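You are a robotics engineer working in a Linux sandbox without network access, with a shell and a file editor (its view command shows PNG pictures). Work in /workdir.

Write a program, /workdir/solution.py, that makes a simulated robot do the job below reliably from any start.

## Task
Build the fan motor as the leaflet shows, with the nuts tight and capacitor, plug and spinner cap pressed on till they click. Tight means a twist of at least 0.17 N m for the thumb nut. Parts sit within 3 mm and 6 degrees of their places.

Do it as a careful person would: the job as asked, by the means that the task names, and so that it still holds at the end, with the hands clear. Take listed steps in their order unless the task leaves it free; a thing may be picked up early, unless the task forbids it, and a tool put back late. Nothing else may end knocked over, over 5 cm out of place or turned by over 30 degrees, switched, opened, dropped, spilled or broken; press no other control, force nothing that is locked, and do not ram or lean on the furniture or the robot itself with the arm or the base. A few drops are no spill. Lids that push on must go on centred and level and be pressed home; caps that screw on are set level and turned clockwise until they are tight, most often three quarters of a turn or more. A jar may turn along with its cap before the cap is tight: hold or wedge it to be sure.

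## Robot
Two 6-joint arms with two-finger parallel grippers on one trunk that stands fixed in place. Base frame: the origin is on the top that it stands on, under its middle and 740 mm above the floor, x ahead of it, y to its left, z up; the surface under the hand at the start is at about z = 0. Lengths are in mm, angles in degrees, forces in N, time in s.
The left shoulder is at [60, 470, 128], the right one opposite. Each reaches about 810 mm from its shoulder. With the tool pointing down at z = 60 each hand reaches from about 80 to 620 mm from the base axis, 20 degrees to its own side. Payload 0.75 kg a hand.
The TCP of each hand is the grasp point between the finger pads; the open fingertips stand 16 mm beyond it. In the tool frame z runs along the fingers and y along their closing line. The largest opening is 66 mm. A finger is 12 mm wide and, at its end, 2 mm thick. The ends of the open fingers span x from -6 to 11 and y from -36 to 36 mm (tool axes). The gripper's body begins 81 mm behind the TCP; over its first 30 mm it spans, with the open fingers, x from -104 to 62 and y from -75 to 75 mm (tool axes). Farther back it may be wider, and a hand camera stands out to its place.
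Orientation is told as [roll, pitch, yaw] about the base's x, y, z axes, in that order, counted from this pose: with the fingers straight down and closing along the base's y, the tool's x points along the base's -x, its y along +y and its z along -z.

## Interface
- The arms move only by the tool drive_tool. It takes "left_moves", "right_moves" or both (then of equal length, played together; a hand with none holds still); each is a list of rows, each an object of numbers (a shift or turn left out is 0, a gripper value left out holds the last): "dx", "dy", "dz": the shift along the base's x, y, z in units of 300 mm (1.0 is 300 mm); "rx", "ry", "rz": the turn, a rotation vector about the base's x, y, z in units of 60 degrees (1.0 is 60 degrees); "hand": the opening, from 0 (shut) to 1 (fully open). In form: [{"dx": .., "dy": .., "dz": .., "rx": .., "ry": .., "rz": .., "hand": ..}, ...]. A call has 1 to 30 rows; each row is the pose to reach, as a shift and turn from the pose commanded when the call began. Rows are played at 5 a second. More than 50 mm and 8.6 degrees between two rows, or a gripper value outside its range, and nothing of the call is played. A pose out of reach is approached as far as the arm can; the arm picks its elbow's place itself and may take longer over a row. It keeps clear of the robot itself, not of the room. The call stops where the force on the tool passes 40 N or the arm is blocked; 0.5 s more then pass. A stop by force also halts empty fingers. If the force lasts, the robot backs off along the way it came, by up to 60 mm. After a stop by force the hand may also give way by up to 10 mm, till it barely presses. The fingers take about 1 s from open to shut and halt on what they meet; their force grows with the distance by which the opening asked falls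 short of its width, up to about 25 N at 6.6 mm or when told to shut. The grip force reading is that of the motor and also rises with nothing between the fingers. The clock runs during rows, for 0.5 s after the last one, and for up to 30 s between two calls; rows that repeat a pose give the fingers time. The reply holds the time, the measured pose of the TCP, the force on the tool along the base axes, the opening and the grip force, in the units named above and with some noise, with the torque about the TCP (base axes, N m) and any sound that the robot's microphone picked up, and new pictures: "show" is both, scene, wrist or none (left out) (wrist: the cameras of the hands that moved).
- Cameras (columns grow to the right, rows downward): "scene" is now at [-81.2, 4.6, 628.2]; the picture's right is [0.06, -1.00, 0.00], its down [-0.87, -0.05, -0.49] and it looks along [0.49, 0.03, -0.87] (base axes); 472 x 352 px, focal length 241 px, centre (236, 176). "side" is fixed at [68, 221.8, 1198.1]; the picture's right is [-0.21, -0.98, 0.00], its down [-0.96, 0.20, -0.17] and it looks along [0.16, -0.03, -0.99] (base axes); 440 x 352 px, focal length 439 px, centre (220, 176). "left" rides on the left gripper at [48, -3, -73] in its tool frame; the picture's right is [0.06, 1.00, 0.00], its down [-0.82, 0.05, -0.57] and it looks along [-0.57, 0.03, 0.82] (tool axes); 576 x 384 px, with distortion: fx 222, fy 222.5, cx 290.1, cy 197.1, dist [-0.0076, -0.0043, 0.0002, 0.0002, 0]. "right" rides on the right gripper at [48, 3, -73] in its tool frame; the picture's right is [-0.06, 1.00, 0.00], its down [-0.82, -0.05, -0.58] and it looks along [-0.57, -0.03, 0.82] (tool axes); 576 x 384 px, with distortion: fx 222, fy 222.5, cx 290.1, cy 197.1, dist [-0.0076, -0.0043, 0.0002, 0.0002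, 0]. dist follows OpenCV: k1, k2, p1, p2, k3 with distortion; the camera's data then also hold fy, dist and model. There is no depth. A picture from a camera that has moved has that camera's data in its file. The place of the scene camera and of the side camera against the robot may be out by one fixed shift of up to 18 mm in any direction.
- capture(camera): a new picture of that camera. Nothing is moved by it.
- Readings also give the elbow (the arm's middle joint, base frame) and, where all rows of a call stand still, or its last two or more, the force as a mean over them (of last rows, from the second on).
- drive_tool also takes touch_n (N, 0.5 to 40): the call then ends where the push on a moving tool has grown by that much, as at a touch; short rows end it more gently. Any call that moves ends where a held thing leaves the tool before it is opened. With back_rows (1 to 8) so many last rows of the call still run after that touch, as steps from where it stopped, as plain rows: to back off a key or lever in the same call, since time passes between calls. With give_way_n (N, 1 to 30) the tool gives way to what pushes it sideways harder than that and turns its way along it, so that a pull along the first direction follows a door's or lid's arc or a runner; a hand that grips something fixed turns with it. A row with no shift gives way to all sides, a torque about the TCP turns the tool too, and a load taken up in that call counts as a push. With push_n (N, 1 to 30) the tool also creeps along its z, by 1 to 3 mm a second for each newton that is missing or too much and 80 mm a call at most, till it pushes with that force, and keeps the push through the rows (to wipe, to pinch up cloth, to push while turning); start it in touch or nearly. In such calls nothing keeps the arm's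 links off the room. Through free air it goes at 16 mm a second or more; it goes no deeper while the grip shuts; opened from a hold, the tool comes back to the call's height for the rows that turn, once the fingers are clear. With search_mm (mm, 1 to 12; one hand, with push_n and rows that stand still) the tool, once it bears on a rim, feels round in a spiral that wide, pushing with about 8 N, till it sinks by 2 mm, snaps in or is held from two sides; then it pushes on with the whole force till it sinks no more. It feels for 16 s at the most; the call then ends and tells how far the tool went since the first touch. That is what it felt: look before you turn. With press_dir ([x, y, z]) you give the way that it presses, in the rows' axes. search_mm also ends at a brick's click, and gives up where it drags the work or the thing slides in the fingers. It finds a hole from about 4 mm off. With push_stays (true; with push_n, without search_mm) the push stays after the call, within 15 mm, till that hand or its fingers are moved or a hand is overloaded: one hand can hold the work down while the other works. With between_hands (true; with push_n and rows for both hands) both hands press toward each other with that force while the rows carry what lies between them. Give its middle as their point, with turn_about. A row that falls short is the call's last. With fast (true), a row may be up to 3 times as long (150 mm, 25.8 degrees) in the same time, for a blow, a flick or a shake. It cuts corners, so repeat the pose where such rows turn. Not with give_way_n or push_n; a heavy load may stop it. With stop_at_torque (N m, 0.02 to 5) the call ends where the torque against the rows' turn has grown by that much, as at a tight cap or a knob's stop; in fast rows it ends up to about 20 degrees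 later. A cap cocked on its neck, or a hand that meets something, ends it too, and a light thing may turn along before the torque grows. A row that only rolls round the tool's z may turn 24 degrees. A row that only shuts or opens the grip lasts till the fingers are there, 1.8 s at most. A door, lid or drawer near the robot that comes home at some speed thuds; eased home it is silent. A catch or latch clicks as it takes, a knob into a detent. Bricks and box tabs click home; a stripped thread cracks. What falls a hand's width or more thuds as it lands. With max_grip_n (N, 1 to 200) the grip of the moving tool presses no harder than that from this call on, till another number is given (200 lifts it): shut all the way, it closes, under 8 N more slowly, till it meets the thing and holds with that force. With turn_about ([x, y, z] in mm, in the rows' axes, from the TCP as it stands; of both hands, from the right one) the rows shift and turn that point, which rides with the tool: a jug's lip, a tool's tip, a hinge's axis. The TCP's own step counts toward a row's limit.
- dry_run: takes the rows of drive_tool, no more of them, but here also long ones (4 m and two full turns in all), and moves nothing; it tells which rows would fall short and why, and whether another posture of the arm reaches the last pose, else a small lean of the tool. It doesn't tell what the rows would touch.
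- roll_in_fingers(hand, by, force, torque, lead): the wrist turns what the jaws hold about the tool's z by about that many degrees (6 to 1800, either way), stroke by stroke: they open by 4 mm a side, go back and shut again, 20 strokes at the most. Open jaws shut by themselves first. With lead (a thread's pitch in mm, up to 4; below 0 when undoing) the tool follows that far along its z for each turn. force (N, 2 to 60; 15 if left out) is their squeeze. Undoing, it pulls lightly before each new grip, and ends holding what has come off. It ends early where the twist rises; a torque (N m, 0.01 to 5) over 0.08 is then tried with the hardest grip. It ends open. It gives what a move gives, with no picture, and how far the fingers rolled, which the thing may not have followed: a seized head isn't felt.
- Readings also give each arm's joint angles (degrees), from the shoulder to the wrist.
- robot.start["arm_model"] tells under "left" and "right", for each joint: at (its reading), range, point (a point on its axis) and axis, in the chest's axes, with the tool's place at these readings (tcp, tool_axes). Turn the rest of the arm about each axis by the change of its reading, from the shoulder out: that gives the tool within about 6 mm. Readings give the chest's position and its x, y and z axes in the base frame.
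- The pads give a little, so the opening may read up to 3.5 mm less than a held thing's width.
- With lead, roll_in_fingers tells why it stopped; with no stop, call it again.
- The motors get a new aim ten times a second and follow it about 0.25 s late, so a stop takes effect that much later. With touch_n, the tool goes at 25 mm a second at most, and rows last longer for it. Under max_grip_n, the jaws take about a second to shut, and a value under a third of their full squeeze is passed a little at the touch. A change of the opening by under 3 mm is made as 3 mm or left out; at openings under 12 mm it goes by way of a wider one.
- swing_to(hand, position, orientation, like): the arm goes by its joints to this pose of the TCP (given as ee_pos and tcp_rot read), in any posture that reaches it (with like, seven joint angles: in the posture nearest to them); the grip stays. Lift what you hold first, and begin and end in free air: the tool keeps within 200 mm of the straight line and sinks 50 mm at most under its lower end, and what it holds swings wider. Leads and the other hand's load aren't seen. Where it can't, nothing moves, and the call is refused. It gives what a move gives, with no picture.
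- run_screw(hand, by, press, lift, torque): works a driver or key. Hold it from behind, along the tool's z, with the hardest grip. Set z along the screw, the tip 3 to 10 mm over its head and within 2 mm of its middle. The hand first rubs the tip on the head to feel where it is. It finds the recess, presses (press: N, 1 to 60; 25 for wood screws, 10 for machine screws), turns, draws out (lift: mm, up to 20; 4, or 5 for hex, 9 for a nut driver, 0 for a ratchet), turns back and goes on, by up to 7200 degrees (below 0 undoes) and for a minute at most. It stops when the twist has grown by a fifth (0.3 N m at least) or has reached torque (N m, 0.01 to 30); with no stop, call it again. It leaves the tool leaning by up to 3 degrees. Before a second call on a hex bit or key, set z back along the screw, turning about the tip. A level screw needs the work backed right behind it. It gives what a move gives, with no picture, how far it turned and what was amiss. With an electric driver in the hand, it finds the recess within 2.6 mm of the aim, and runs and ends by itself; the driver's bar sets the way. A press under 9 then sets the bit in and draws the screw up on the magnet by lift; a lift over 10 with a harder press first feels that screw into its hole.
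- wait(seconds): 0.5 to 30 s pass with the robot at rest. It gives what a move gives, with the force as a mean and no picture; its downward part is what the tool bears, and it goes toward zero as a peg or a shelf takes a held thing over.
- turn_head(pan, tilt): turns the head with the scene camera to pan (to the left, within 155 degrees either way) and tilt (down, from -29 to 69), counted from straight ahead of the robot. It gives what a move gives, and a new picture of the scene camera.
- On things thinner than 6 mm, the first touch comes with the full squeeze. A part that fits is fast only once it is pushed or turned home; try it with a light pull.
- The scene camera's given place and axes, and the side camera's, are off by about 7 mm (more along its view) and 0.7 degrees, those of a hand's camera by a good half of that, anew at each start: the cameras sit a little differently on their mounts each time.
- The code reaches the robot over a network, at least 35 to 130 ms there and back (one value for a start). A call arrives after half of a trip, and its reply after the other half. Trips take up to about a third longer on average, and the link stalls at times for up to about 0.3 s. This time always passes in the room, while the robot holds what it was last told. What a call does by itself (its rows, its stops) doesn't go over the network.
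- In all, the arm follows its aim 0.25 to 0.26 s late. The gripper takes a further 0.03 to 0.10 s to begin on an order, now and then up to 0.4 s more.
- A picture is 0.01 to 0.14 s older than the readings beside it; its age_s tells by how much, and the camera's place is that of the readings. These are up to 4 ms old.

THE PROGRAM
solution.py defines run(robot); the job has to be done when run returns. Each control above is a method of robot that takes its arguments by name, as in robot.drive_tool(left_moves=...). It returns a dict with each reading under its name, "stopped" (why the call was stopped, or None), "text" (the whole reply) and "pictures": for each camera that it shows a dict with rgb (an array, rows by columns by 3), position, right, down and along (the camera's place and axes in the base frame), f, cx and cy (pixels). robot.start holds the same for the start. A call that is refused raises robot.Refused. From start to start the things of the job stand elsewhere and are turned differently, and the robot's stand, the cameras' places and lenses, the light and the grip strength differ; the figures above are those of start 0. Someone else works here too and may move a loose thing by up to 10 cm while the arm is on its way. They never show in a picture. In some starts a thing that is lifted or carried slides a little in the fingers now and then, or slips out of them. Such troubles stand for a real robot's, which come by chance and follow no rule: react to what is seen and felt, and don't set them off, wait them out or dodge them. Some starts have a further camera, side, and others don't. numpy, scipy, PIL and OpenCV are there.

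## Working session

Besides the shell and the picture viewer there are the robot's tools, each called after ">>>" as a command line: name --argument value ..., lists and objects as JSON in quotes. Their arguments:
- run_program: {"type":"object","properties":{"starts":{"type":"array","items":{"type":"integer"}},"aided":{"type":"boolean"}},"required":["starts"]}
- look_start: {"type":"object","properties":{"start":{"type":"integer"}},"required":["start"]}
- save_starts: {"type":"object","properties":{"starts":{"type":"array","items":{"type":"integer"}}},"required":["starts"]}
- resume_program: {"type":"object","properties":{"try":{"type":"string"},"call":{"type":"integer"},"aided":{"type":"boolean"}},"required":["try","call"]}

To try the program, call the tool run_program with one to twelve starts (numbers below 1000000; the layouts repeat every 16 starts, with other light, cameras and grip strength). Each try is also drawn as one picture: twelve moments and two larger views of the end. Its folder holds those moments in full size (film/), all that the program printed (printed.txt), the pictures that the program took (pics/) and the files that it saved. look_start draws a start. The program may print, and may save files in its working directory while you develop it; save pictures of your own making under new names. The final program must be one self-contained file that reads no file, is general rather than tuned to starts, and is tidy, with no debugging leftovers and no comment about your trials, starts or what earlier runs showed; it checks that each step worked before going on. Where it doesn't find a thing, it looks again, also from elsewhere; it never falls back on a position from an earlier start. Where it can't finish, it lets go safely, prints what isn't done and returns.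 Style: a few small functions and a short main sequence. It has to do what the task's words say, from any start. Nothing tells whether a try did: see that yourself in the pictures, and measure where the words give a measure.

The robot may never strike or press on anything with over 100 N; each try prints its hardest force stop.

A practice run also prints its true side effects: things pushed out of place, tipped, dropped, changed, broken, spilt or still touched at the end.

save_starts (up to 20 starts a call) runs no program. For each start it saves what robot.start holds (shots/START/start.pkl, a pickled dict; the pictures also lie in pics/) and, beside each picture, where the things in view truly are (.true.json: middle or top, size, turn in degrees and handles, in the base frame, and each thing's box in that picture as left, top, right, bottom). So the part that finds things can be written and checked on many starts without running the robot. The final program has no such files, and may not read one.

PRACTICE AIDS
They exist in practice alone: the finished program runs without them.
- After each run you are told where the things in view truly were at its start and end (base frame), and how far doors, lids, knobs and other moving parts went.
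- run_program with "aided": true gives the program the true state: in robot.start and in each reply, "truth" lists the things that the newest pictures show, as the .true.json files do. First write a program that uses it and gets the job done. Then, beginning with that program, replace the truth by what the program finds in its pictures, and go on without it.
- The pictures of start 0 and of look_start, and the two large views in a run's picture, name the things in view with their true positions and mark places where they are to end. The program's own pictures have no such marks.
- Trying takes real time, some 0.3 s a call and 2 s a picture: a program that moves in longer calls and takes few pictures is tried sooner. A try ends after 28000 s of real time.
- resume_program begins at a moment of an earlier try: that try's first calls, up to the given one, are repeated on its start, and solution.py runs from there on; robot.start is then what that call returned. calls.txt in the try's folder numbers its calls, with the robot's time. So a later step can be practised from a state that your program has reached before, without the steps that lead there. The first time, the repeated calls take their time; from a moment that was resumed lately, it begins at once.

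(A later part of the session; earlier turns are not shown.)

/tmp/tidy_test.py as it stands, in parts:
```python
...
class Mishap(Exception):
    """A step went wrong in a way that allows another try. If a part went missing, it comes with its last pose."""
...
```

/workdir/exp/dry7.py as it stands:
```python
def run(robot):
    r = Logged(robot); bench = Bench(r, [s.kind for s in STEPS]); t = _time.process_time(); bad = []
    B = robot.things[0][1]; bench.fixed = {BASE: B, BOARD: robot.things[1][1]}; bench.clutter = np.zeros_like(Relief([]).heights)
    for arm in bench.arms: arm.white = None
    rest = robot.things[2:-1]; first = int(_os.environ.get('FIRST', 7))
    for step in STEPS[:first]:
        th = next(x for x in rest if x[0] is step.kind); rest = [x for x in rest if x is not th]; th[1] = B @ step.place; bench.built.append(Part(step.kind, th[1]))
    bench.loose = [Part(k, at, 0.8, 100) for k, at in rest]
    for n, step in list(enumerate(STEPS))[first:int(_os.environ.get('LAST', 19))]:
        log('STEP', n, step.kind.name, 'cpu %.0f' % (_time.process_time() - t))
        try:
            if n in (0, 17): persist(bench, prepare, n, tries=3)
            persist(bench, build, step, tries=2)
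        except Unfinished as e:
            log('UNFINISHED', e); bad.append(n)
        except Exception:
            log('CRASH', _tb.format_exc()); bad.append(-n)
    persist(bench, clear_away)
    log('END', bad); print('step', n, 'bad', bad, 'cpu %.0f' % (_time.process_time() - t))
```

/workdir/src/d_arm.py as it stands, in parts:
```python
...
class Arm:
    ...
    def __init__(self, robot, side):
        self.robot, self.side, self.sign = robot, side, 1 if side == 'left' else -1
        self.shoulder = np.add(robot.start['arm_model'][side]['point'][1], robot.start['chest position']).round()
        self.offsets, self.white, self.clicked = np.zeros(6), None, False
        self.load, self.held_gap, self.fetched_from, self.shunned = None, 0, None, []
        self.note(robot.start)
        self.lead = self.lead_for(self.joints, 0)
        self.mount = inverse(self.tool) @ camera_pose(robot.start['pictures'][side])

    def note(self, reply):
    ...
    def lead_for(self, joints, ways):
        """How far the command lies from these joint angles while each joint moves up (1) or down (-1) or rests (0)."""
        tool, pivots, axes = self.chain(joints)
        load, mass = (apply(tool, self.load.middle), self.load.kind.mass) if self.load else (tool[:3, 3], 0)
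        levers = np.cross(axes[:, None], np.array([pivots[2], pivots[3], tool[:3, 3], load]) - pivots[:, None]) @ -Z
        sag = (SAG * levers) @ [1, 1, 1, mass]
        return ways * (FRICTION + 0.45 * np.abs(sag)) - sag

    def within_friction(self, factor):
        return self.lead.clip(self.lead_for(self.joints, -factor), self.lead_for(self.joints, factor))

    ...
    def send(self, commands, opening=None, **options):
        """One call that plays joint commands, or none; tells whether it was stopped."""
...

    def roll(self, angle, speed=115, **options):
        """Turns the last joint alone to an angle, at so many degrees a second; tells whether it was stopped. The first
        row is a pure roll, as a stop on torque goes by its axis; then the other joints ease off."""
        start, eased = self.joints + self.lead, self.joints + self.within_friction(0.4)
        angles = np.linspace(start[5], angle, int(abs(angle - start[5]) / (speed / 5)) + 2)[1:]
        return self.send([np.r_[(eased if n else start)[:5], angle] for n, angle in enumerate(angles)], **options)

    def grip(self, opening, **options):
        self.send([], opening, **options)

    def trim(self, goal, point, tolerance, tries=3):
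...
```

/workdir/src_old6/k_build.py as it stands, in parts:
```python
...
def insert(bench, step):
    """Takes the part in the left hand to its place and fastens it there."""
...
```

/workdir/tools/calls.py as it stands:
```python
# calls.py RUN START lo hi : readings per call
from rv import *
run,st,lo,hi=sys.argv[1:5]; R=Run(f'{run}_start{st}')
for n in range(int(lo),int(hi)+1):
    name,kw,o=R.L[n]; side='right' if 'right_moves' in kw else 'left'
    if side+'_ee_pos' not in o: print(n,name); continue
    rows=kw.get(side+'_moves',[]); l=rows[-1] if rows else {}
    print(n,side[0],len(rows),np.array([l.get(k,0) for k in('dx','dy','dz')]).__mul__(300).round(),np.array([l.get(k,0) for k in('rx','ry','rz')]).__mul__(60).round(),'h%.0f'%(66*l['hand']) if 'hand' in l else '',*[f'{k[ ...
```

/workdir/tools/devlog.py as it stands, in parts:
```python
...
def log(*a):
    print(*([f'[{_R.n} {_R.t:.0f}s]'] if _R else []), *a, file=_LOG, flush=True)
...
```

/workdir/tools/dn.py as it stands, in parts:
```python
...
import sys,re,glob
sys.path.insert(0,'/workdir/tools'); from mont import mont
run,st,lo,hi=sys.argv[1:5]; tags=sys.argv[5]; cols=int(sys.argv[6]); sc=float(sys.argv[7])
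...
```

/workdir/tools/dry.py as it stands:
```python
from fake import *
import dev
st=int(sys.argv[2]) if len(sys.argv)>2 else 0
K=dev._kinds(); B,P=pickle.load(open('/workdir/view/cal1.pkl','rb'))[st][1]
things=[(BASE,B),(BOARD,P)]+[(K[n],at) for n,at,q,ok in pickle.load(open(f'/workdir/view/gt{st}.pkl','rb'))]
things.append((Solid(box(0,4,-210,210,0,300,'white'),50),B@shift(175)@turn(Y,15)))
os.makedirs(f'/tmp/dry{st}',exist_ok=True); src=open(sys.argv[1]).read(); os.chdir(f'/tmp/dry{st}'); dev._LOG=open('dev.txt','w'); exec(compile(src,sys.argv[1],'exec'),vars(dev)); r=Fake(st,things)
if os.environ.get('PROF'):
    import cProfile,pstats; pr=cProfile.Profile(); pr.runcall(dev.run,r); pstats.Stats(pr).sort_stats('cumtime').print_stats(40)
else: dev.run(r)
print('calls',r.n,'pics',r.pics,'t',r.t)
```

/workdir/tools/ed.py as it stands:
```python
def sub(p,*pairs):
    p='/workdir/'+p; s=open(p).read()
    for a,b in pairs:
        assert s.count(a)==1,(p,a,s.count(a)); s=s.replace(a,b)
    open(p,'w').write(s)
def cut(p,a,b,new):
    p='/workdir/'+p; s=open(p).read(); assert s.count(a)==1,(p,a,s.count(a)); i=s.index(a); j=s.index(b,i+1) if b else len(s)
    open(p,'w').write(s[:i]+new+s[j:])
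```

```bash
cd /workdir; awk '/STEP 10/{p=1} p' runs/022_start113/dev.txt | grep -vE "trim off|base share|hold " | cut -c1-200 | head -50; n=$(grep -m1 "ROLLED" runs/022_start113/dev.txt | sed 's/^\[\([0-9]*\) .*/\1/'); python3 tools/calls.py 022 113 $((n-8)) $((n+14)) j | cut -c1-220
```

```text
[403 1121s] STEP 10 thumb nut cpu 163 
[403 1121s]  fitting 0.019575185821723518 0.0 23.0 0.0
[403 1121s]  plans [ inf 0.07  inf  inf]
[403 1121s]  plan thumb nut [165.87 126.88   6.67] direct left cost 0.1 lean 0 width 23 tool tilt 0
[404 1128s]    refit thumb nut q 0.88 [0.58 0.57] [-0.31  0.29  0.46  0.13  0.05  1.7 ]
[406 1131s]    at grip [-0.13 -0.19  0.94  0.03  0.04 -0.19] push 1.7
[407 1132s]    gripped gap 21.4 (width 23.0) force 33.0
[415 1148s]   over rim 10.8 [ 0.26  0.23 13.92  0.15 -0.58 -0.09] push 0.1
[416 1150s]   dipped 10.8 [ 0.04 -0.68  5.95  0.76  0.14 -0.1 ] push 1.4
[416 1150s]  PECK thumb nut (0, 0) height 5.9 IN
[418 1153s]  SEEN thumb nut released at 6.3 [0.92 0.89 0.87] [-0.51 -0.34  5.19  0.32 -0.56  0.17] OFF 
[421 1158s]  SEEN thumb nut released at 6.3 [1.   0.95 0.93] [-0.5  -0.38  4.49  0.09 -0.43 -0.06] OFF 
[431 1176s]    gripped [-0.05  0.37  0.46] gap 21.6 force 16.0 [0.09, -0.03, -0.06] [-2.3, 2.6, 3.7]
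[433 1179s]  SEEN thumb nut released at 6.3 [0.98 0.93 0.95] [-0.24  0.54  5.4  -0.19  0.26 -0.66] OFF 
[443 1191s]    gripped [-0.48  0.37  0.54] gap 21.6 force 15.8 [-0.08, -0.05, -0.01] [0.1, 0.2, 0.5]
[445 1194s]  SEEN thumb nut released at 6.3 [0.92 0.89 0.89] [-0.24  0.09  5.36  0.14  0.13 -0.49] OFF 
[456 1208s]    gripped [ 0.73 -0.7   0.96] gap 20.9 force 10.2 [-0.08, 0.0, 0.05] [-0.2, -1.2, 0.5]
[457 1212s]   ROLLED fast [ 1.48 -0.28 10.67] roll -159.4 gap 20.9 [0.09, 0.05, -0.01] [3.4, -3.0, 0.5] None 
[462 1220s]    gripped [ 0.22 -0.19  0.75] gap 20.9 force 9.3 [-0.02, 0.09, -0.02] [3.5, -1.7, 0.4]
[463 1224s]   ROLLED fast [ 0.28 -0.09 10.25] roll -159.4 gap 20.9 [0.0, -0.06, 0.03] [0.1, 0.5, -0.1] None 
[466 1230s]    gripped [ 0.23 -0.29  0.44] gap 20.9 force 12.4 [-0.14, -0.09, -0.01] [0.1, 0.9, 0.3]
[467 1234s]   ROLLED fast [ 0.68 -0.19  9.75] roll -159.4 gap 20.6 [0.05, -0.03, -0.02] [2.2, -1.7, -0.7] None 
[471 1241s]    gripped [ 0.22 -0.09  0.24] gap 20.9 force 9.0 [-0.09, -0.13, -0.02] [0.3, -0.2, 0.1]
[472 1245s]   ROLLED fast [-0.01  0.23  9.45] roll -159.5 gap 20.9 [-0.04, 0.01, 0.0] [0.5, 0.3, 0.4] None 
[476 1252s]    gripped [-0.17  0.59 -0.64] gap 20.9 force 11.9 [-0.06, 0.09, -0.06] [-0.4, 0.3, 0.1]
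[477 1257s]   ROLLED fast [0.03 0.14 8.76] roll -159.4 gap 20.6 [-0.17, -0.09, 0.02] [1.1, -0.2, -0.1] None 
[480 1263s]    gripped [-0.16  0.08 -0.83] gap 20.9 force 11.5 [0.1, 0.14, -0.06] [0.6, -1.0, 3.6]
[481 1268s]   ROLLED fast [0.07 0.24 8.57] roll -159.3 gap 20.6 [-0.16, -0.09, 0.01] [0.8, -0.1, -0.2] None 
[486 1276s]    gripped [-0.27 -0.13 -0.12] gap 21.1 force 9.9 [0.04, 0.08, -0.03] [4.2, -4.0, -0.6]
[488 1279s]  SEEN thumb nut released at 6.3 [0.88 0.84 0.84] [ 0.02  0.27  1.17  0.04  0.27 -0.72] sits 
[488 1279s] MISHAP the thumb nut does not sit fast in its place None
[493 1290s]  SEEN thumb nut released at 3.0 [0.95] [0.11 0.06 1.81 0.28 0.27 0.48] sits 
[496 1294s]  SEEN thumb nut released at 3.0 [0.98] [0.09 0.11 1.04 0.05 0.2  0.25] sits 
[499 1299s]  SEEN thumb nut released at 3.0 [1.05] [0.14 0.22 0.12 0.02 0.08 0.37] sits 
[502 1304s]  SEEN thumb nut released at 3.0 [1.08] [ 0.18  0.13 -0.44  0.11  0.06  0.24] sits 
[513 1323s]    gripped [ 1.09 -0.49  0.46] gap 20.9 force 11.7 [-0.04, 0.01, -0.02] [0.2, -0.6, -1.9]
[515 1326s]  SEEN thumb nut released at 3.0 [0.85] [-0.08  0.18  1.1  -0.07  0.32 -0.46] sits 
[515 1326s] MISHAP the thumb nut does not sit fast in its place None
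[520 1336s]  SEEN thumb nut released at 3.9 [0.94 0.88 0.86] [ 0.14  0.45  0.79 -0.24  0.28  0.16] sits 
[523 1341s]  SEEN thumb nut released at 3.9 [0.96 0.92 0.91] [0.14 0.07 0.55 0.13 0.19 0.57] sits 
[534 1357s]    gripped [ 0.19  0.11 -0.17] gap 20.9 force 9.1 [0.13, -0.03, 0.0] [2.1, -1.4, -0.1]
[535 1362s]   ROLLED fast [-0.06  0.17  9.14] roll -159.1 gap 20.9 [0.04, -0.02, 0.04] [0.0, -0.3, 0.0] None 
[539 1369s]    gripped [-0.   -0.21 -0.45] gap 20.9 force 9.2 [-0.09, -0.04, -0.01] [-2.3, 1.3, -0.1]
[540 1370s]    STOP stopped in row 3 (left hand): the torque grew by the amount asked; the commanded pose is now the measured one
[540 1370s]   ROLLED fast [ 0.36 -1.61  9.85] roll 135.4 gap 20.9 [-0.05, -0.04, -0.13] [0.1, -0.4, -0.5] None 
[543 1375s]  SEEN thumb nut released at 3.9 [0.95 0.91 0.91] [0.25 0.18 0.54 0.18 0.39 0.53] sits 
[546 1380s]  SEEN thumb nut released at 3.9 [0.93 0.88 0.87] [ 0.12  0.08  0.48  0.14  0.19 -0.11] sits 
[549 1385s]  SEEN thumb nut released at 3.9 [1.01 0.96 0.93] [ 0.05  0.05 -0.5   0.03  0.13  0.11] sits 
[549 1385s] MISHAP the thumb nut does not sit fast in its place None
[554 1395s]  SEEN thumb nut released at 2.6 [0.85] [ 0.14  0.09  1.23  0.32  0.13 -0.76] sits 
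449 l 9 [ -0.   1. -47.] [1. 1. 0.]  touch=10 -> [358.4, 172.3, 126.7] [  1.   0. 117.] F [-0. -0.  2.] T 0.0 gap 32.6   [44.3, 14.3, 0.0, 90.8, 1.4, 74.9, 161.3]
450 l 2 [0 0 0] [0 0 0] h33 -> [358.7, 172.5, 125.6] [  1.   0. 117.] F [-0. -1.  2.] T -0.02 gap 32.6   [44.3, 14.4, 0.0, 90.8, 1.4, 74.9, 161.3]
451 l 2 [-0. -2.  2.] [-0.  0. -0.]  -> [359.0, 172.3, 125.4] [  1.   0. 117.] F [-1.  1.  0.] T 0.01 gap 32.6   [44.3, 14.4, 0.0, 90.8, 1.4, 74.8, 161.3]
452 l 1 [0. 0. 0.] [0. 0. 0.]  -> [359.0, 172.2, 125.4] [  1.   0. 118.] F [-2.  2. -0.] T 0.01 gap 32.6   [44.3, 14.4, 0.0, 90.8, 1.4, 74.8, 161.3]
453 l 2 [ 0. -0. -2.] [ 0.  0. -0.]  -> [358.5, 171.8, 124.0] [  1.   0. 118.] F [-2.  2. -1.] T -0.04 gap 32.6   [44.3, 14.6, 0.0, 90.8, 1.5, 74.7, 161.3]
454 l 2 [ 1.  1. -1.] [ 0. -0. -0.]  -> [358.6, 171.8, 123.7] [  1.   0. 117.] F [-1.  2.  0.] T 0.0 gap 32.6   [44.3, 14.7, 0.0, 90.8, 1.5, 74.8, 160.9]
455 l 2 [1. 1. 7.] [-1. -1. -0.]  -> [360.2, 173.3, 123.7] [  1.   0. 117.] F [ 1. -0.  1.] T 0.02 gap 32.6   [44.3, 14.7, 0.0, 90.8, 0.9, 74.7, 160.9]
456 l 2 [0 0 0] [0 0 0] h19 -> [359.9, 172.3, 123.6] [  1.   0. 117.] F [-0. -1.  0.] T 0.05 gap 20.9   [44.4, 14.7, 0.0, 90.8, 1.0, 74.5, 160.9]
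457 l 14 [-0. -0.  0.] [-0.  1. 41.]  stop_=0.08 -> [360.3, 172.5, 123.3] [  1.  -0. 158.] F [ 3. -3.  0.] T -0.01 gap 20.9   [44.3, 14.7, 0.0, 90.8, 0.9, 74.5, -158.0]
458 l 2 [0 0 0] [0 0 0] h33 -> [360.4, 172.7, 123.4] [  1.  -0. 157.] F [ 0.  0. -1.] T 0.02 gap 32.9   [44.3, 14.7, 0.0, 90.8, 0.8, 74.5, -158.6]
459 l 14 [ 0.  0. -0.] [  0.  -1. -40.]  -> [360.6, 172.6, 123.7] [  1.   0. 117.] F [ 3. -2.  1.] T 0.01 gap 32.9   [44.3, 14.6, 0.0, 90.8, 0.8, 74.5, 160.7]
460 l 2 [-1.  1. -8.] [ 1.  1. -1.]  -> [360.1, 173.5, 123.3] [  1.   0. 117.] F [-1.  0.  0.] T 0.0 gap 32.9   [44.3, 14.7, 0.0, 90.8, 0.8, 74.7, 160.8]
461 l 2 [-0. -1.  7.] [-1. -1.  0.]  -> [359.4, 172.9, 123.4] [  1.   0. 117.] F [ 1. -0.  0.] T -0.01 gap 32.9   [44.3, 14.7, 0.0, 90.8, 1.0, 74.7, 160.8]
462 l 2 [0 0 0] [0 0 0] h19 -> [359.4, 172.8, 123.4] [  1.   0. 117.] F [ 4. -2.  0.] T -0.02 gap 20.9   [44.3, 14.7, 0.0, 90.8, 1.2, 74.7, 160.7]
463 l 14 [ 0. -0.  0.] [-0.  1. 41.]  stop_=0.08 -> [359.2, 172.7, 122.9] [  1.  -1. 158.] F [ 0.  0. -0.] T 0.03 gap 20.9   [44.3, 14.7, 0.0, 90.9, 1.1, 74.5, -158.0]
464 l 2 [0 0 0] [0 0 0] h33 -> [359.0, 172.2, 122.9] [  1.  -1. 157.] F [-0. -1. -1.] T -0.02 gap 32.9   [44.2, 14.7, 0.0, 90.9, 1.4, 74.5, -159.0]
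465 l 14 [-0. -0.  0.] [ -0.  -1. -40.]  -> [358.9, 172.6, 123.0] [  1.   0. 117.] F [-0.  0. -0.] T 0.04 gap 32.9   [44.3, 14.7, 0.0, 90.9, 1.3, 74.6, 160.6]
466 l 2 [0 0 0] [0 0 0] h19 -> [359.4, 172.7, 123.1] [  1.   0. 117.] F [0. 1. 0.] T -0.01 gap 20.9   [44.2, 14.7, 0.0, 90.9, 1.3, 74.6, 161.2]
467 l 14 [ 0.  0. -0.] [-0.  1. 40.]  stop_=0.08 -> [359.6, 172.6, 122.4] [  1.  -1. 158.] F [ 2. -2. -1.] T -0.02 gap 20.6   [44.2, 14.7, 0.0, 91.0, 1.2, 74.4, -158.0]
468 l 2 [0 0 0] [0 0 0] h33 -> [359.5, 172.6, 122.5] [  1.  -1. 157.] F [-1.  2. -1.] T 0.01 gap 32.6   [44.2, 14.7, 0.0, 91.0, 1.3, 74.5, -158.8]
469 l 14 [ 0. -0.  0.] [ -0.  -1. -40.]  -> [359.5, 172.0, 122.9] [  1.   0. 116.] F [-1. -1.  0.] T -0.02 gap 32.6   [44.3, 14.6, 0.0, 91.0, 1.3, 74.4, 160.3]
470 l 2 [-1.  1. -0.] [ 0.  0. -1.]  -> [359.2, 172.4, 123.0] [  1.   0. 116.] F [ 1. -1. -0.] T 0.0 gap 32.6   [44.3, 14.6, 0.0, 90.9, 1.2, 74.5, 160.3]
471 l 2 [0 0 0] [0 0 0] h19 -> [359.4, 172.9, 122.9] [  1.   0. 116.] F [ 0. -0.  0.] T -0.02 gap 20.9   [44.2, 14.6, 0.0, 90.9, 1.2, 74.6, 160.3]
```

```bash
cd /workdir; for s in 110 111 113; do d=runs/022_start$s; ls -l --time-style=full-iso $d/cp_*_s0.z $d/cp_*_s10.z $d/dev.txt $d/film.png | awk '{print $7,$9}'; done; grep -i -m5 "refus" runs/022_start113/calls.txt | cut -c1-300; sed -n 419,424p runs/022_start113/calls.txt | cut -c1-260; for r in 020 021; do for d in runs/${r}_start*; do echo $d $(stat -c %y $d/film.png | cut -c12-19) $(stat -c %y $d/cp_*_s0.z | cut -c12-19) $(stat -c %y $d/dev.txt | cut -c12-19) $(wc -l < $d/calls.txt); done; done; diff <(sed -n '/def roll/,/def grip/p' src_old11/d_arm.py) <(sed -n '/def roll/,/def grip/p' src/d_arm.py); diff <(sed -n '/def roll/,/def grip/p' src_old10/d_arm.py) <(sed -n '/def roll/,/def grip/p' src_old11/d_arm.py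)
```

```text
19:25:03.803097906 runs/022_start110/cp_63_s0.z
19:56:08.679097906 runs/022_start110/cp_789_s10.z
20:05:45.223097906 runs/022_start110/dev.txt
00:00:00.000000000 runs/022_start110/film.png
19:47:13.591097906 runs/022_start111/cp_525_s10.z
19:25:51.423097906 runs/022_start111/cp_70_s0.z
19:59:19.471097906 runs/022_start111/dev.txt
00:00:00.000000000 runs/022_start111/film.png
19:40:07.215097906 runs/022_start113/cp_403_s10.z
19:26:08.255097906 runs/022_start113/cp_72_s0.z
19:51:03.811097906 runs/022_start113/dev.txt
00:00:00.000000000 runs/022_start113/film.png
419 1154.9 s drive_tool
420 1156.1 s drive_tool
421 1158.0 s drive_tool
422 1159.6 s drive_tool
423 1162.9 s drive_tool
424 1164.0 s drive_tool
runs/020_start75 00:00:00 14:46:54 15:36:21 990
runs/020_start76 00:00:00 14:49:39 15:47:56 1241
runs/020_start77 00:00:00 14:52:35 15:37:41 956
runs/020_start78 00:00:00 14:50:26 15:51:46 1417
runs/020_start79 00:00:00 14:49:58 15:38:40 955
runs/020_start80 00:00:00 14:51:09 15:32:13 839
runs/020_start81 00:00:00 14:51:19 15:40:10 964
runs/020_start82 00:00:00 14:51:00 15:44:59 1153
runs/020_start84 00:00:00 14:51:39 15:40:37 1021
runs/020_start86 00:00:00 14:52:57 15:45:22 1188
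runs/020_start87 00:00:00 14:51:11 15:42:26 1048
runs/020_start88 00:00:00 14:50:28 15:37:56 982
runs/021_start101 00:00:00 16:18:22 17:24:14 1407
runs/021_start104 00:00:00 16:16:54 18:30:40 2856
runs/021_start89 00:00:00 16:18:43 17:18:31 1382
runs/021_start90 00:00:00 16:18:16 17:34:23 1678
runs/021_start91 00:00:00 16:16:17 18:34:13 2740
runs/021_start92 00:00:00 16:19:37 18:07:34 2260
runs/021_start93 00:00:00 16:18:26 17:01:46 941
runs/021_start94 00:00:00 16:16:50 19:00:20 3482
runs/021_start95 00:00:00 16:18:33 17:24:28 1418
runs/021_start96 00:00:00 16:18:01 17:32:19 1650
runs/021_start97 00:00:00 16:16:48 17:48:50 2023
runs/021_start98 00:00:00 16:18:35 18:45:25 2997
2,4c2,6
<         """Turns the last joint alone to an angle, at so many degrees a second; tells whether it was stopped."""
<         start = self.joints + self.within_friction(0.4)
<         return self.send(np.linspace(start, np.r_[start[:5], angle], int(abs(angle - start[5]) / (speed / 5)) + 2), **options)
---
>         """Turns the last joint alone to an angle, at so many degrees a second; tells whether it was stopped. The first
>         row is a pure roll, as a stop on torque goes by its axis; then the other joints ease off."""
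>         start, eased = self.joints + self.lead, self.joints + self.within_friction(0.4)
>         angles = np.linspace(start[5], angle, int(abs(angle - start[5]) / (speed / 5)) + 2)[1:]
>         return self.send([np.r_[(eased if n else start)[:5], angle] for n, angle in enumerate(angles)], **options)
3c3
<         start = self.joints + self.within_friction(1)
---
>         start = self.joints + self.within_friction(0.4)
```

```bash
cd /workdir; cat > /tmp/e2.py <<'EOF'
import sys; sys.path.insert(0,'/workdir/tools')
import ed
ed.cut('src/d_arm.py','    def roll(self','    def grip(self','''    def roll(self, angle, speed=115, **options):
        """Turns the last joint alone to an angle, at so many degrees a second; tells whether it was stopped. The other
        joints ease off first, in a call of their own before a stop on torque, which goes by the first row's axis."""
        start = self.joints + self.within_friction(0.4)
        commands = list(np.linspace(start, np.r_[start[:5], angle], int(abs(angle - start[5]) / (speed / 5)) + 2))
        if 'stop_at_torque' in options:
            self.send([commands.pop(0)])
        return self.send(commands, **options)

''')
ed.sub('src/d_arm.py',("            self.lead = self.lead_for(self.joints, 0)\n            raise Mishap(f'a move","            self.lead = self.lead_for(self.joints, 0)\n            log('REFUSED', refusal)\n            raise Mishap(f'a move"))
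EOF
python3 /tmp/e2.py; grep -n -i -A3 "8.6\|24" tools/fake.py | head -30; FIRST=10 LAST=10 timeout 300 python3 tools/dry.py exp/dry7.py 0 | tail -2; grep -cE "REFUSED" /tmp/dry0/dev.txt; grep -E "ROLLED|MISHAP" /tmp/dry0/dev.txt | head -4 | cut -c1-150; for s in 110 111 113; do echo == $s; awk '/STEP 10/{exit} 1' runs/022_start$s/dev.txt | grep -E "STEP|MISHAP|PECK.*blocked|STOP|INVENT" | cut -c1-110 | awk '{k=$3 $4; if (/PECK/) {n++} else {if(n) print "   blocked x" n; n=0; print}}'; done
```

```text
53:                assert np.linalg.norm(d[:3])<=50 and np.degrees(np.linalg.norm(d[3:]))<=(24 if np.linalg.norm(d[:3])<1e-6 else 8.6),d
54-                q,ok=s.arms[h].solve(p)
55-                if ok<-3: print('call',s.n,h,'out of reach',p[:3,3],q)
56-                A=s.arms[h]; A.load=Part(s.held[h][0][0],s.held[h][1]) if h in s.held else None; s.q[h]=s.q[h].clip(q-A.lead_for(q,1),q-A.lead_for(q,-1)); p=s.c[h]=A.chain(s.q[h])[0]
0
== 110
[63 281s] INVENTORY 19 missing []
[63 281s] STEP 0 bearing cpu 60 
[99 378s] STEP 1 stator yoke cpu 66 
   blocked x6
[160 474s] STEP 2 red pole cpu 74 
   blocked x10
[267 668s] MISHAP the red pole would not go in None
[282 700s]    STOP stopped in row 5 (left hand): the held thing left the tool; the commanded pose is now the m
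[282 700s] MISHAP the red pole slipped out of the fingers [378.11 246.33 123.97]
[289 730s] MISHAP the red pole lies another way round None
[326 834s]    STOP stopped in row 6 (left hand): the held thing left the tool; the commanded pose is now the m
[326 834s] MISHAP the red pole slipped out of the fingers [162.13 -41.02  56.42]
   blocked x1
[393 995s] STEP 3 red pole cpu 173 
[397 1018s] MISHAP the red pole lies another way round None
[405 1042s]    STOP stopped in row 6 (right hand): the held thing left the tool; the commanded pose is now the
[405 1042s] MISHAP the red pole slipped out of the fingers [105.14 -50.05 133.74]
   blocked x3
[487 1231s] STEP 4 yellow pole cpu 223 
[499 1271s]    STOP stopped in row 10 (right hand): the held thing left the tool; the commanded pose is now th
[499 1271s] MISHAP the yellow pole slipped out of the fingers [187.75 -32.11 134.6 ]
   blocked x6
[569 1399s] STEP 5 yellow pole cpu 244 
   blocked x1
[622 1524s] STEP 6 rotor cpu 258 
[631 1550s]    STOP stopped in row 6 (right hand): the held thing left the tool; the commanded pose is now the
[631 1550s] MISHAP the rotor slipped out of the fingers [ 368.15 -376.63  110.17]
[681 1657s] STEP 7 spacer cpu 278 
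[708 1708s] STEP 8 bearing cpu 282 
[736 1784s]    STOP stopped in row 6 (left hand): the held thing left the tool; the commanded pose is now the 
[736 1784s] MISHAP the bearing slipped out of the fingers [144.68 -49.77 112.45]
   blocked x1
[768 1844s] STEP 9 end shield cpu 300 
== 111
[70 306s] INVENTORY 19 missing []
[70 306s] STEP 0 bearing cpu 75 
[103 418s] STEP 1 stator yoke cpu 87 
[119 456s] STEP 2 red pole cpu 91 
[146 533s]    STOP stopped in row 6 (left hand): the held thing left the tool; the commanded pose is now the m
[146 533s] MISHAP the red pole slipped out of the fingers [129.96  54.5  145.52]
[158 572s] MISHAP the fingers missed the red pole [179.8   14.74  14.89]
   blocked x1
[213 714s] STEP 3 red pole cpu 143 
[266 835s] STEP 4 yellow pole cpu 167 
[308 945s] STEP 5 yellow pole cpu 186 
[332 1013s] MISHAP the yellow pole is no longer where it was [128.41  56.09  27.82]
[390 1157s] STEP 6 rotor cpu 223 
[401 1188s]    STOP stopped in row 6 (right hand): the arm was blocked; the commanded pose is now the measured
[402 1189s] MISHAP the hand met something on its way None
[437 1268s] STEP 7 spacer cpu 241 
[459 1315s] STEP 8 bearing cpu 245 
[507 1430s] STEP 9 end shield cpu 259 
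== 113
[72 331s] INVENTORY 19 missing []
[72 331s] STEP 0 bearing cpu 69 
[90 404s] STEP 1 stator yoke cpu 75 
[108 445s] STEP 2 red pole cpu 78 
   blocked x6
[165 539s] STEP 3 red pole cpu 88 
   blocked x1
[208 650s] STEP 4 yellow pole cpu 105 
[229 695s] STEP 5 yellow pole cpu 109 
[273 807s] STEP 6 rotor cpu 124 
[315 903s] STEP 7 spacer cpu 136 
[359 1013s] STEP 8 bearing cpu 150 
[382 1061s] STEP 9 end shield cpu 155 
[384 1070s] MISHAP the end shield is no longer where it was [405.38 292.31  19.87]Traceback (most recent call last):
  File "/workdir/tools/dry.py", line 10, in <module>
    else: dev.run(r)
          ~~~~~~~^^^
  File "exp/dry7.py", line 19, in run
    im=np.ascontiguousarray(im[::-1,::-1])
                                   ^
UnboundLocalError: cannot access local variable 'n' where it is not associated with a value
```

```bash
cd /workdir && ls src && wc -l src/*.py && grep -n "def roll" -A40 src/*.py | head -80
```

```text
a_geom.py
b_solid.py
c_models.py
d_arm.py
e_view.py
f_find.py
g_calibrate.py
h_plan.py
i_bench.py
j_handle.py
k_build.py
l_finish.py
   106 src/a_geom.py
   186 src/b_solid.py
   147 src/c_models.py
   195 src/d_arm.py
   245 src/e_view.py
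   258 src/f_find.py
    68 src/g_calibrate.py
   168 src/h_plan.py
   189 src/i_bench.py
   241 src/j_handle.py
   158 src/k_build.py
   220 src/l_finish.py
  2181 total
src/d_arm.py:162:    def roll(self, angle, speed=115, **options):
src/d_arm.py-163-        """Turns the last joint alone to an angle, at so many degrees a second; tells whether it was stopped. The other
src/d_arm.py-164-        joints ease off first, in a call of their own before a stop on torque, which goes by the first row's axis."""
src/d_arm.py-165-        start = self.joints + self.within_friction(0.4)
src/d_arm.py-166-        commands = list(np.linspace(start, np.r_[start[:5], angle], int(abs(angle - start[5]) / (speed / 5)) + 2))
src/d_arm.py-167-        if 'stop_at_torque' in options:
src/d_arm.py-168-            self.send([commands.pop(0)])
src/d_arm.py-169-        return self.send(commands, **options)
src/d_arm.py-170-
src/d_arm.py-171-    def grip(self, opening, **options):
src/d_arm.py-172-        self.send([], opening, **options)
src/d_arm.py-173-
src/d_arm.py-174-    def trim(self, goal, point, tolerance, tries=3):
src/d_arm.py-175-        """Works off what friction leaves of the way to a tool pose, as seen at a point in the tool's axes. Small
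src/d_arm.py-176-        errors go by the shoulder and the wrist alone, whose moves scatter least."""
src/d_arm.py-177-        used, scale = [1, 3, 4, 5], np.array([1, 1, 1, 50])
src/d_arm.py-178-        for number in range(tries):
src/d_arm.py-179-            tool, pivots, axes = self.chain(self.joints)
src/d_arm.py-180-            here = apply(tool, point)
src/d_arm.py-181-            slopes = twist(pivots, axes, here)[[0, 1, 2, 5]][:, used] * scale[:, None]
src/d_arm.py-182-            step = np.linalg.solve(slopes, np.r_[apply(goal, point) - here, difference(goal, tool)[5]] * scale)
src/d_arm.py-183-            sizes = np.abs(step) * np.linalg.norm(slopes, axis=0)
src/d_arm.py-184-            needed = sizes > np.maximum(tolerance * (1 + number / 4), [1, 0, 0, 0])
src/d_arm.py-185-            log('    trim off', apply(goal, point) - here, 'tilt', difference(goal, tool)[3:] * 57.3, 'lead', self.lead - self.lead_for(self.joints, 0), 'push', self.push)
src/d_arm.py-186-            if not needed.any():
src/d_arm.py-187-                return
src/d_arm.py-188-            if sizes[1:3].max() > 2.5:
src/d_arm.py-189-                self.move(goal, speed=40)
src/d_arm.py-190-            else:
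src/d_arm.py-191-                self.drive([self.joints + np.degrees(step * needed) @ np.eye(6)[used]])
src/d_arm.py-192-
src/d_arm.py-193-    def dipped(self, joints, mm):
src/d_arm.py-194-        """The joint angles at which a turn of the shoulder alone has lowered the tool by so many mm."""
src/d_arm.py-195-        return joints + SHOULDER * np.degrees(mm / np.linalg.norm((self.chain(joints)[0][:3, 3] - self.shoulder)[:2]))
```

```bash
cd /workdir && (time FIRST=10 LAST=11 timeout 500 python3 tools/dry.py exp/dry7.py 0) 2>&1 | tail -15; grep -E "ROLLED|MISHAP|REFUSED" /tmp/dry0/dev.txt | head -20
```

```text
step 10 bad [] cpu 11
calls 58 pics 5 t 105.80000000000003

real	0m12.856s
user	0m12.190s
sys	0m0.582s
[22 38s]   ROLLED fast [0.35 0.27 9.92] roll -159.8 gap 22.2 [0.0, -0.01, 0.01] [-0.3, 0.6, -0.2]  
[27 47s]   ROLLED fast [0.35 0.27 9.92] roll -159.8 gap 22.2 [0.0, -0.01, 0.01] [-0.3, 0.6, -0.2]  
[32 56s]   ROLLED fast [0.35 0.27 9.92] roll -159.8 gap 22.2 [0.0, -0.01, 0.01] [-0.3, 0.6, -0.2]  
[37 65s]   ROLLED fast [0.35 0.27 9.92] roll -159.8 gap 22.2 [0.0, -0.01, 0.01] [-0.3, 0.6, -0.2]  
[42 75s]   ROLLED fast [0.35 0.27 9.92] roll -159.8 gap 22.2 [0.0, -0.01, 0.01] [-0.3, 0.6, -0.2] snap 
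[47 84s]   ROLLED fast [0.35 0.27 9.92] roll -159.8 gap 22.2 [0.0, -0.01, 0.01] [-0.3, 0.6, -0.2]  
[52 93s]   ROLLED slow [-2.07 -1.82  2.04] roll -112.3 gap 22.2 [0.0, -0.01, 0.01] [-0.3, 0.6, -0.2]  
[54 96s]   ROLLED more [-1.55 -1.43  2.02] roll -128.1 gap 22.2 [0.0, -0.01, 0.01] [-0.3, 0.6, -0.2]  
```

```bash
cd /workdir && cat src/d_arm.py && grep -n "def roll" -A12 src_old11/d_arm.py
```

```text
# ---------------------------------------------------------------- arms

UPPER_ARM, FOREARM, WRIST_TO_TCP = np.array([59.55, 0, 300]), 300.0, 199.7
JOINT_RANGES = np.array([(-170, 170), (-100, 67), (16, 174), (-150, 150), (10, 123), (-172, 172)])
# Degrees that each joint sags for a mm of lever of the elbow, the wrist, the tool and a load of 1 kg, and degrees
# that it trails unloaded.
SAG = np.array([(0, 0, 0, 0), (7, 14, 11, 20), (0, 11, 3, 11), (0, 0, 21, 50), (0, 0, 21, 50), (0, 0, 0, 0)]) / 1e4
FRICTION = np.array([0.18, 0.42, 0.25, 0.18, 0.2, 0.25])
SHOULDER = np.eye(6)[1]
FINGERS_DOWN = pose(np.diag([-1.0, 1, -1]))


def read_pose(reply, side):
    angles = Rotation.from_euler('xyz', reply[side + '_tcp_rot'], degrees=True)
    return pose(angles.as_matrix(), reply[side + '_ee_pos']) @ FINGERS_DOWN


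def camera_pose(picture):
    u, _, v = np.linalg.svd(np.transpose([picture['right'], picture['down'], picture['along']]))
    return pose(u @ v, picture['position'])


class Arm:
    """One arm. Its joints sag under their commands and trail them as they move, so the commands lead by as much."""

    def __init__(self, robot, side):
        self.robot, self.side, self.sign = robot, side, 1 if side == 'left' else -1
        self.shoulder = np.add(robot.start['arm_model'][side]['point'][1], robot.start['chest position']).round()
        self.offsets, self.white, self.clicked = np.zeros(6), None, False
        self.load, self.held_gap, self.fetched_from, self.shunned = None, 0, None, []
        self.note(robot.start)
        self.lead = self.lead_for(self.joints, 0)
        self.mount = inverse(self.tool) @ camera_pose(robot.start['pictures'][side])

    def note(self, reply):
        self.reply = reply
        self.joints = self.solve(read_pose(reply, self.side))[0] + self.offsets
        self.gap = reply[self.side + '_finger_gap']
        self.push = reply[self.side + '_ft_force'][2]
        self.clicked |= any(sound in reply.get('heard', '') for sound in ('click', 'snap'))

    @property
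    def tool(self):
        return self.chain(self.joints)[0]

    def chain(self, joints):
        """The tool's pose at these joint angles, and a point and a direction of each joint's axis."""
        axes = (-self.sign * Z, Y, Y, -self.sign * X, Y, -self.sign * X)
        links = (0 * X, UPPER_ARM, FOREARM * X, 0 * X, 0 * X, WRIST_TO_TCP * X)
        frame, points, directions = shift(*self.shoulder), [], []
        for angle, axis, link in zip(joints - np.array([0, 0, 90, 0, 0, 0]), axes, links):
            points.append(frame[:3, 3])
            directions.append(frame[:3, :3] @ axis)
            frame = frame @ turn(axis, angle) @ shift(*link)
        return frame @ turn(Y, 90), np.array(points), np.array(directions)

    def solve(self, tools):
        """The joint angles for one tool pose or a stack of them, and how many degrees of range each has to spare."""
        x, y, z = np.moveaxis(tools[..., :3, 3] - WRIST_TO_TCP * tools[..., :3, 2] - self.shoulder, -1, 0)
        upper, kink = np.linalg.norm(UPPER_ARM), np.arctan2(UPPER_ARM[0], UPPER_ARM[2])
        bend = np.arccos(np.clip((x * x + y * y + z * z - upper ** 2 - FOREARM ** 2) / (2 * upper * FOREARM), -1, 1))
        lean = np.arctan2(np.hypot(x, y), z) - np.arctan2(FOREARM * np.sin(bend), upper + FOREARM * np.cos(bend))
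        heading = np.arctan2(y, x)
        forearm = Rotation.from_euler('yz', np.stack([lean + bend - np.pi / 2, heading], -1).reshape(-1, 2))
        m = np.swapaxes(forearm.as_matrix(), 1, 2).reshape(tools[..., :3, :3].shape) @ tools[..., :3, :3]
        joints = np.degrees(np.stack([
            -self.sign * heading, lean - kink, bend + kink, -self.sign * np.arctan2(m[..., 1, 2], -m[..., 2, 2]),
            np.arccos(m[..., 0, 2].clip(-1, 1)), -self.sign * np.arctan2(m[..., 0, 1], -m[..., 0, 0])], -1))
        return joints, np.minimum(joints - JOINT_RANGES[:, 0], JOINT_RANGES[:, 1] - joints).min(axis=-1)

    def line(self, goal, joints):
        """Joint angles along the straight line to a tool pose, from where these joint angles put the tool."""
        start = self.chain(joints)[0]
        step = difference(goal, start)
        count = int(max(np.linalg.norm(step[:3]) / 20, np.degrees(np.linalg.norm(step[3:])) / 8)) + 1
        path = self.solve(np.array([nudged(start, step * n / count) for n in range(1, count + 1)]))[0]
        return list(np.unwrap(np.r_[[joints], path], period=360, axis=0)[1:])

    def lead_for(self, joints, ways):
        """How far the command lies from these joint angles while each joint moves up (1) or down (-1) or rests (0)."""
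        tool, pivots, axes = self.chain(joints)
        load, mass = (apply(tool, self.load.middle), self.load.kind.mass) if self.load else (tool[:3, 3], 0)
        levers = np.cross(axes[:, None], np.array([pivots[2], pivots[3], tool[:3, 3], load]) - pivots[:, None]) @ -Z
        sag = (SAG * levers) @ [1, 1, 1, mass]
        return ways * (FRICTION + 0.45 * np.abs(sag)) - sag

    def within_friction(self, factor):
        return self.lead.clip(self.lead_for(self.joints, -factor), self.lead_for(self.joints, factor))

    def commands(self, path, speed):
        """Joint commands that take the joints along a path at up to so many mm a second, and the way that each
        joint moves last. The first command only takes up the friction."""
        result, ways = [], np.zeros(6)
        for last, joints in zip([self.joints, *path], path):
            turned = np.where(np.abs(joints - last) > 0.05, np.sign(joints - last), ways)
            if not result or np.any(turned != ways):
                result.append(last + self.lead_for(last, 0.7 * turned))
            ways, gone = turned, difference(self.chain(joints)[0], self.chain(last)[0])
            count = int(max(np.linalg.norm(gone[:3]) / (speed / 5), np.degrees(np.linalg.norm(gone[3:])) / 7.5)) + 1
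            result += list(np.linspace(result[-1], joints + self.lead_for(joints, ways), count + 1)[1:])
        return result, ways

    def send(self, commands, opening=None, **options):
        """One call that plays joint commands, or none; tells whether it was stopped."""
        poses = [self.chain(joints - self.offsets)[0] for joints in [self.joints + self.lead, *commands]]
        steps = [difference(goal, poses[0]) / np.repeat([300, np.pi / 3], 3) for goal in poses[1:]]
        rows = [dict(zip(('dx', 'dy', 'dz', 'rx', 'ry', 'rz'), step.tolist())) for step in steps] or [{}, {}]
        if opening is not None:
            rows = [dict(row, hand=min(opening / 66, 1)) for row in rows]
        command = commands[-1] if len(commands) else self.joints + self.lead
        try:
            self.note(self.robot.drive_tool(**{self.side + '_moves': rows}, **options))
        except self.robot.Refused as refusal:
            self.lead = self.lead_for(self.joints, 0)
            log('REFUSED', refusal)
            raise Mishap(f'a move was refused ({refusal})')
        self.lead, stopped = command - self.joints, self.reply['stopped']
        if 'out of reach' in self.reply['text']:
            self.lead = self.within_friction(1)
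        if stopped:
            self.lead = self.lead_for(self.joints, -0.7 * SHOULDER) * ('the measured one' not in stopped)
        if self.load and self.gap < self.held_gap - 3:
            load, self.load = self.load, None
            raise Mishap(f'the {load.kind.name} slipped out of the fingers', Part(load.kind, self.tool @ load.at))
        return bool(stopped)

    def drive(self, path, speed=200, touching=False, show='none', **options):
        """Takes the joints along a path and tells whether they were stopped. A move through free air also shows how
        far the commands truly lead."""
        (commands, ways), chunk = self.commands(path, speed), 22
        if 'touch_n' in options:
            self.send([commands.pop(0)])
        commands += commands[-1:] * (show != 'none')
        for first in range(0, len(commands), chunk):
            if self.send(commands[first:first + chunk], show=show if first + chunk >= len(commands) else 'none', **options):
                return True
        if not touching:
            self.lead += np.where(ways, 0.6 * (self.lead_for(self.joints, ways) - self.lead), 0)
            self.lead = self.within_friction(1.4)
        return False

    def move(self, goal, **options):
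        """A straight line to a tool pose."""
        return self.drive(self.line(goal, self.joints), **options)

    def touch(self, goal, force=10, speed=25):
        """A straight line to a tool pose that ends where the hand bears on something; tells whether it does."""
        return self.move(goal, touching=True, touch_n=force, speed=speed)

    def feel(self, goal):
        """Like touch, but a touch only counts if it comes twice in one place, as friction feels much the same."""
        for _ in range(4):
            before = self.tool
            if not self.touch(goal):
                return False
            if np.linalg.norm((self.tool - before)[:3, 3]) < 2.5:
                break
        return True

    def roll(self, angle, speed=115, **options):
        """Turns the last joint alone to an angle, at so many degrees a second; tells whether it was stopped. The other
        joints ease off first, in a call of their own before a stop on torque, which goes by the first row's axis."""
        start = self.joints + self.within_friction(0.4)
        commands = list(np.linspace(start, np.r_[start[:5], angle], int(abs(angle - start[5]) / (speed / 5)) + 2))
        if 'stop_at_torque' in options:
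            self.send([commands.pop(0)])
        return self.send(commands, **options)

    def grip(self, opening, **options):
        self.send([], opening, **options)

    def trim(self, goal, point, tolerance, tries=3):
        """Works off what friction leaves of the way to a tool pose, as seen at a point in the tool's axes. Small
        errors go by the shoulder and the wrist alone, whose moves scatter least."""
        used, scale = [1, 3, 4, 5], np.array([1, 1, 1, 50])
        for number in range(tries):
            tool, pivots, axes = self.chain(self.joints)
            here = apply(tool, point)
            slopes = twist(pivots, axes, here)[[0, 1, 2, 5]][:, used] * scale[:, None]
            step = np.linalg.solve(slopes, np.r_[apply(goal, point) - here, difference(goal, tool)[5]] * scale)
            sizes = np.abs(step) * np.linalg.norm(slopes, axis=0)
            needed = sizes > np.maximum(tolerance * (1 + number / 4), [1, 0, 0, 0])
            log('    trim off', apply(goal, point) - here, 'tilt', difference(goal, tool)[3:] * 57.3, 'lead', self.lead - self.lead_for(self.joints, 0), 'push', self.push)
            if not needed.any():
                return
            if sizes[1:3].max() > 2.5:
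                self.move(goal, speed=40)
            else:
                self.drive([self.joints + np.degrees(step * needed) @ np.eye(6)[used]])

    def dipped(self, joints, mm):
        """The joint angles at which a turn of the shoulder alone has lowered the tool by so many mm."""
        return joints + SHOULDER * np.degrees(mm / np.linalg.norm((self.chain(joints)[0][:3, 3] - self.shoulder)[:2]))
161:    def roll(self, angle, speed=115, **options):
162-        """Turns the last joint alone to an angle, at so many degrees a second; tells whether it was stopped."""
163-        start = self.joints + self.within_friction(0.4)
164-        return self.send(np.linspace(start, np.r_[start[:5], angle], int(abs(angle - start[5]) / (speed / 5)) + 2), **options)
165-
166-    def grip(self, opening, **options):
167-        self.send([], opening, **options)
168-
169-    def trim(self, goal, point, tolerance, tries=3):
170-        """Works off what friction leaves of the way to a tool pose, as seen at a point in the tool's axes. Small
171-        errors go by the shoulder and the wrist alone, whose moves scatter least."""
172-        used, scale = [1, 3, 4, 5], np.array([1, 1, 1, 50])
173-        for number in range(tries):
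```

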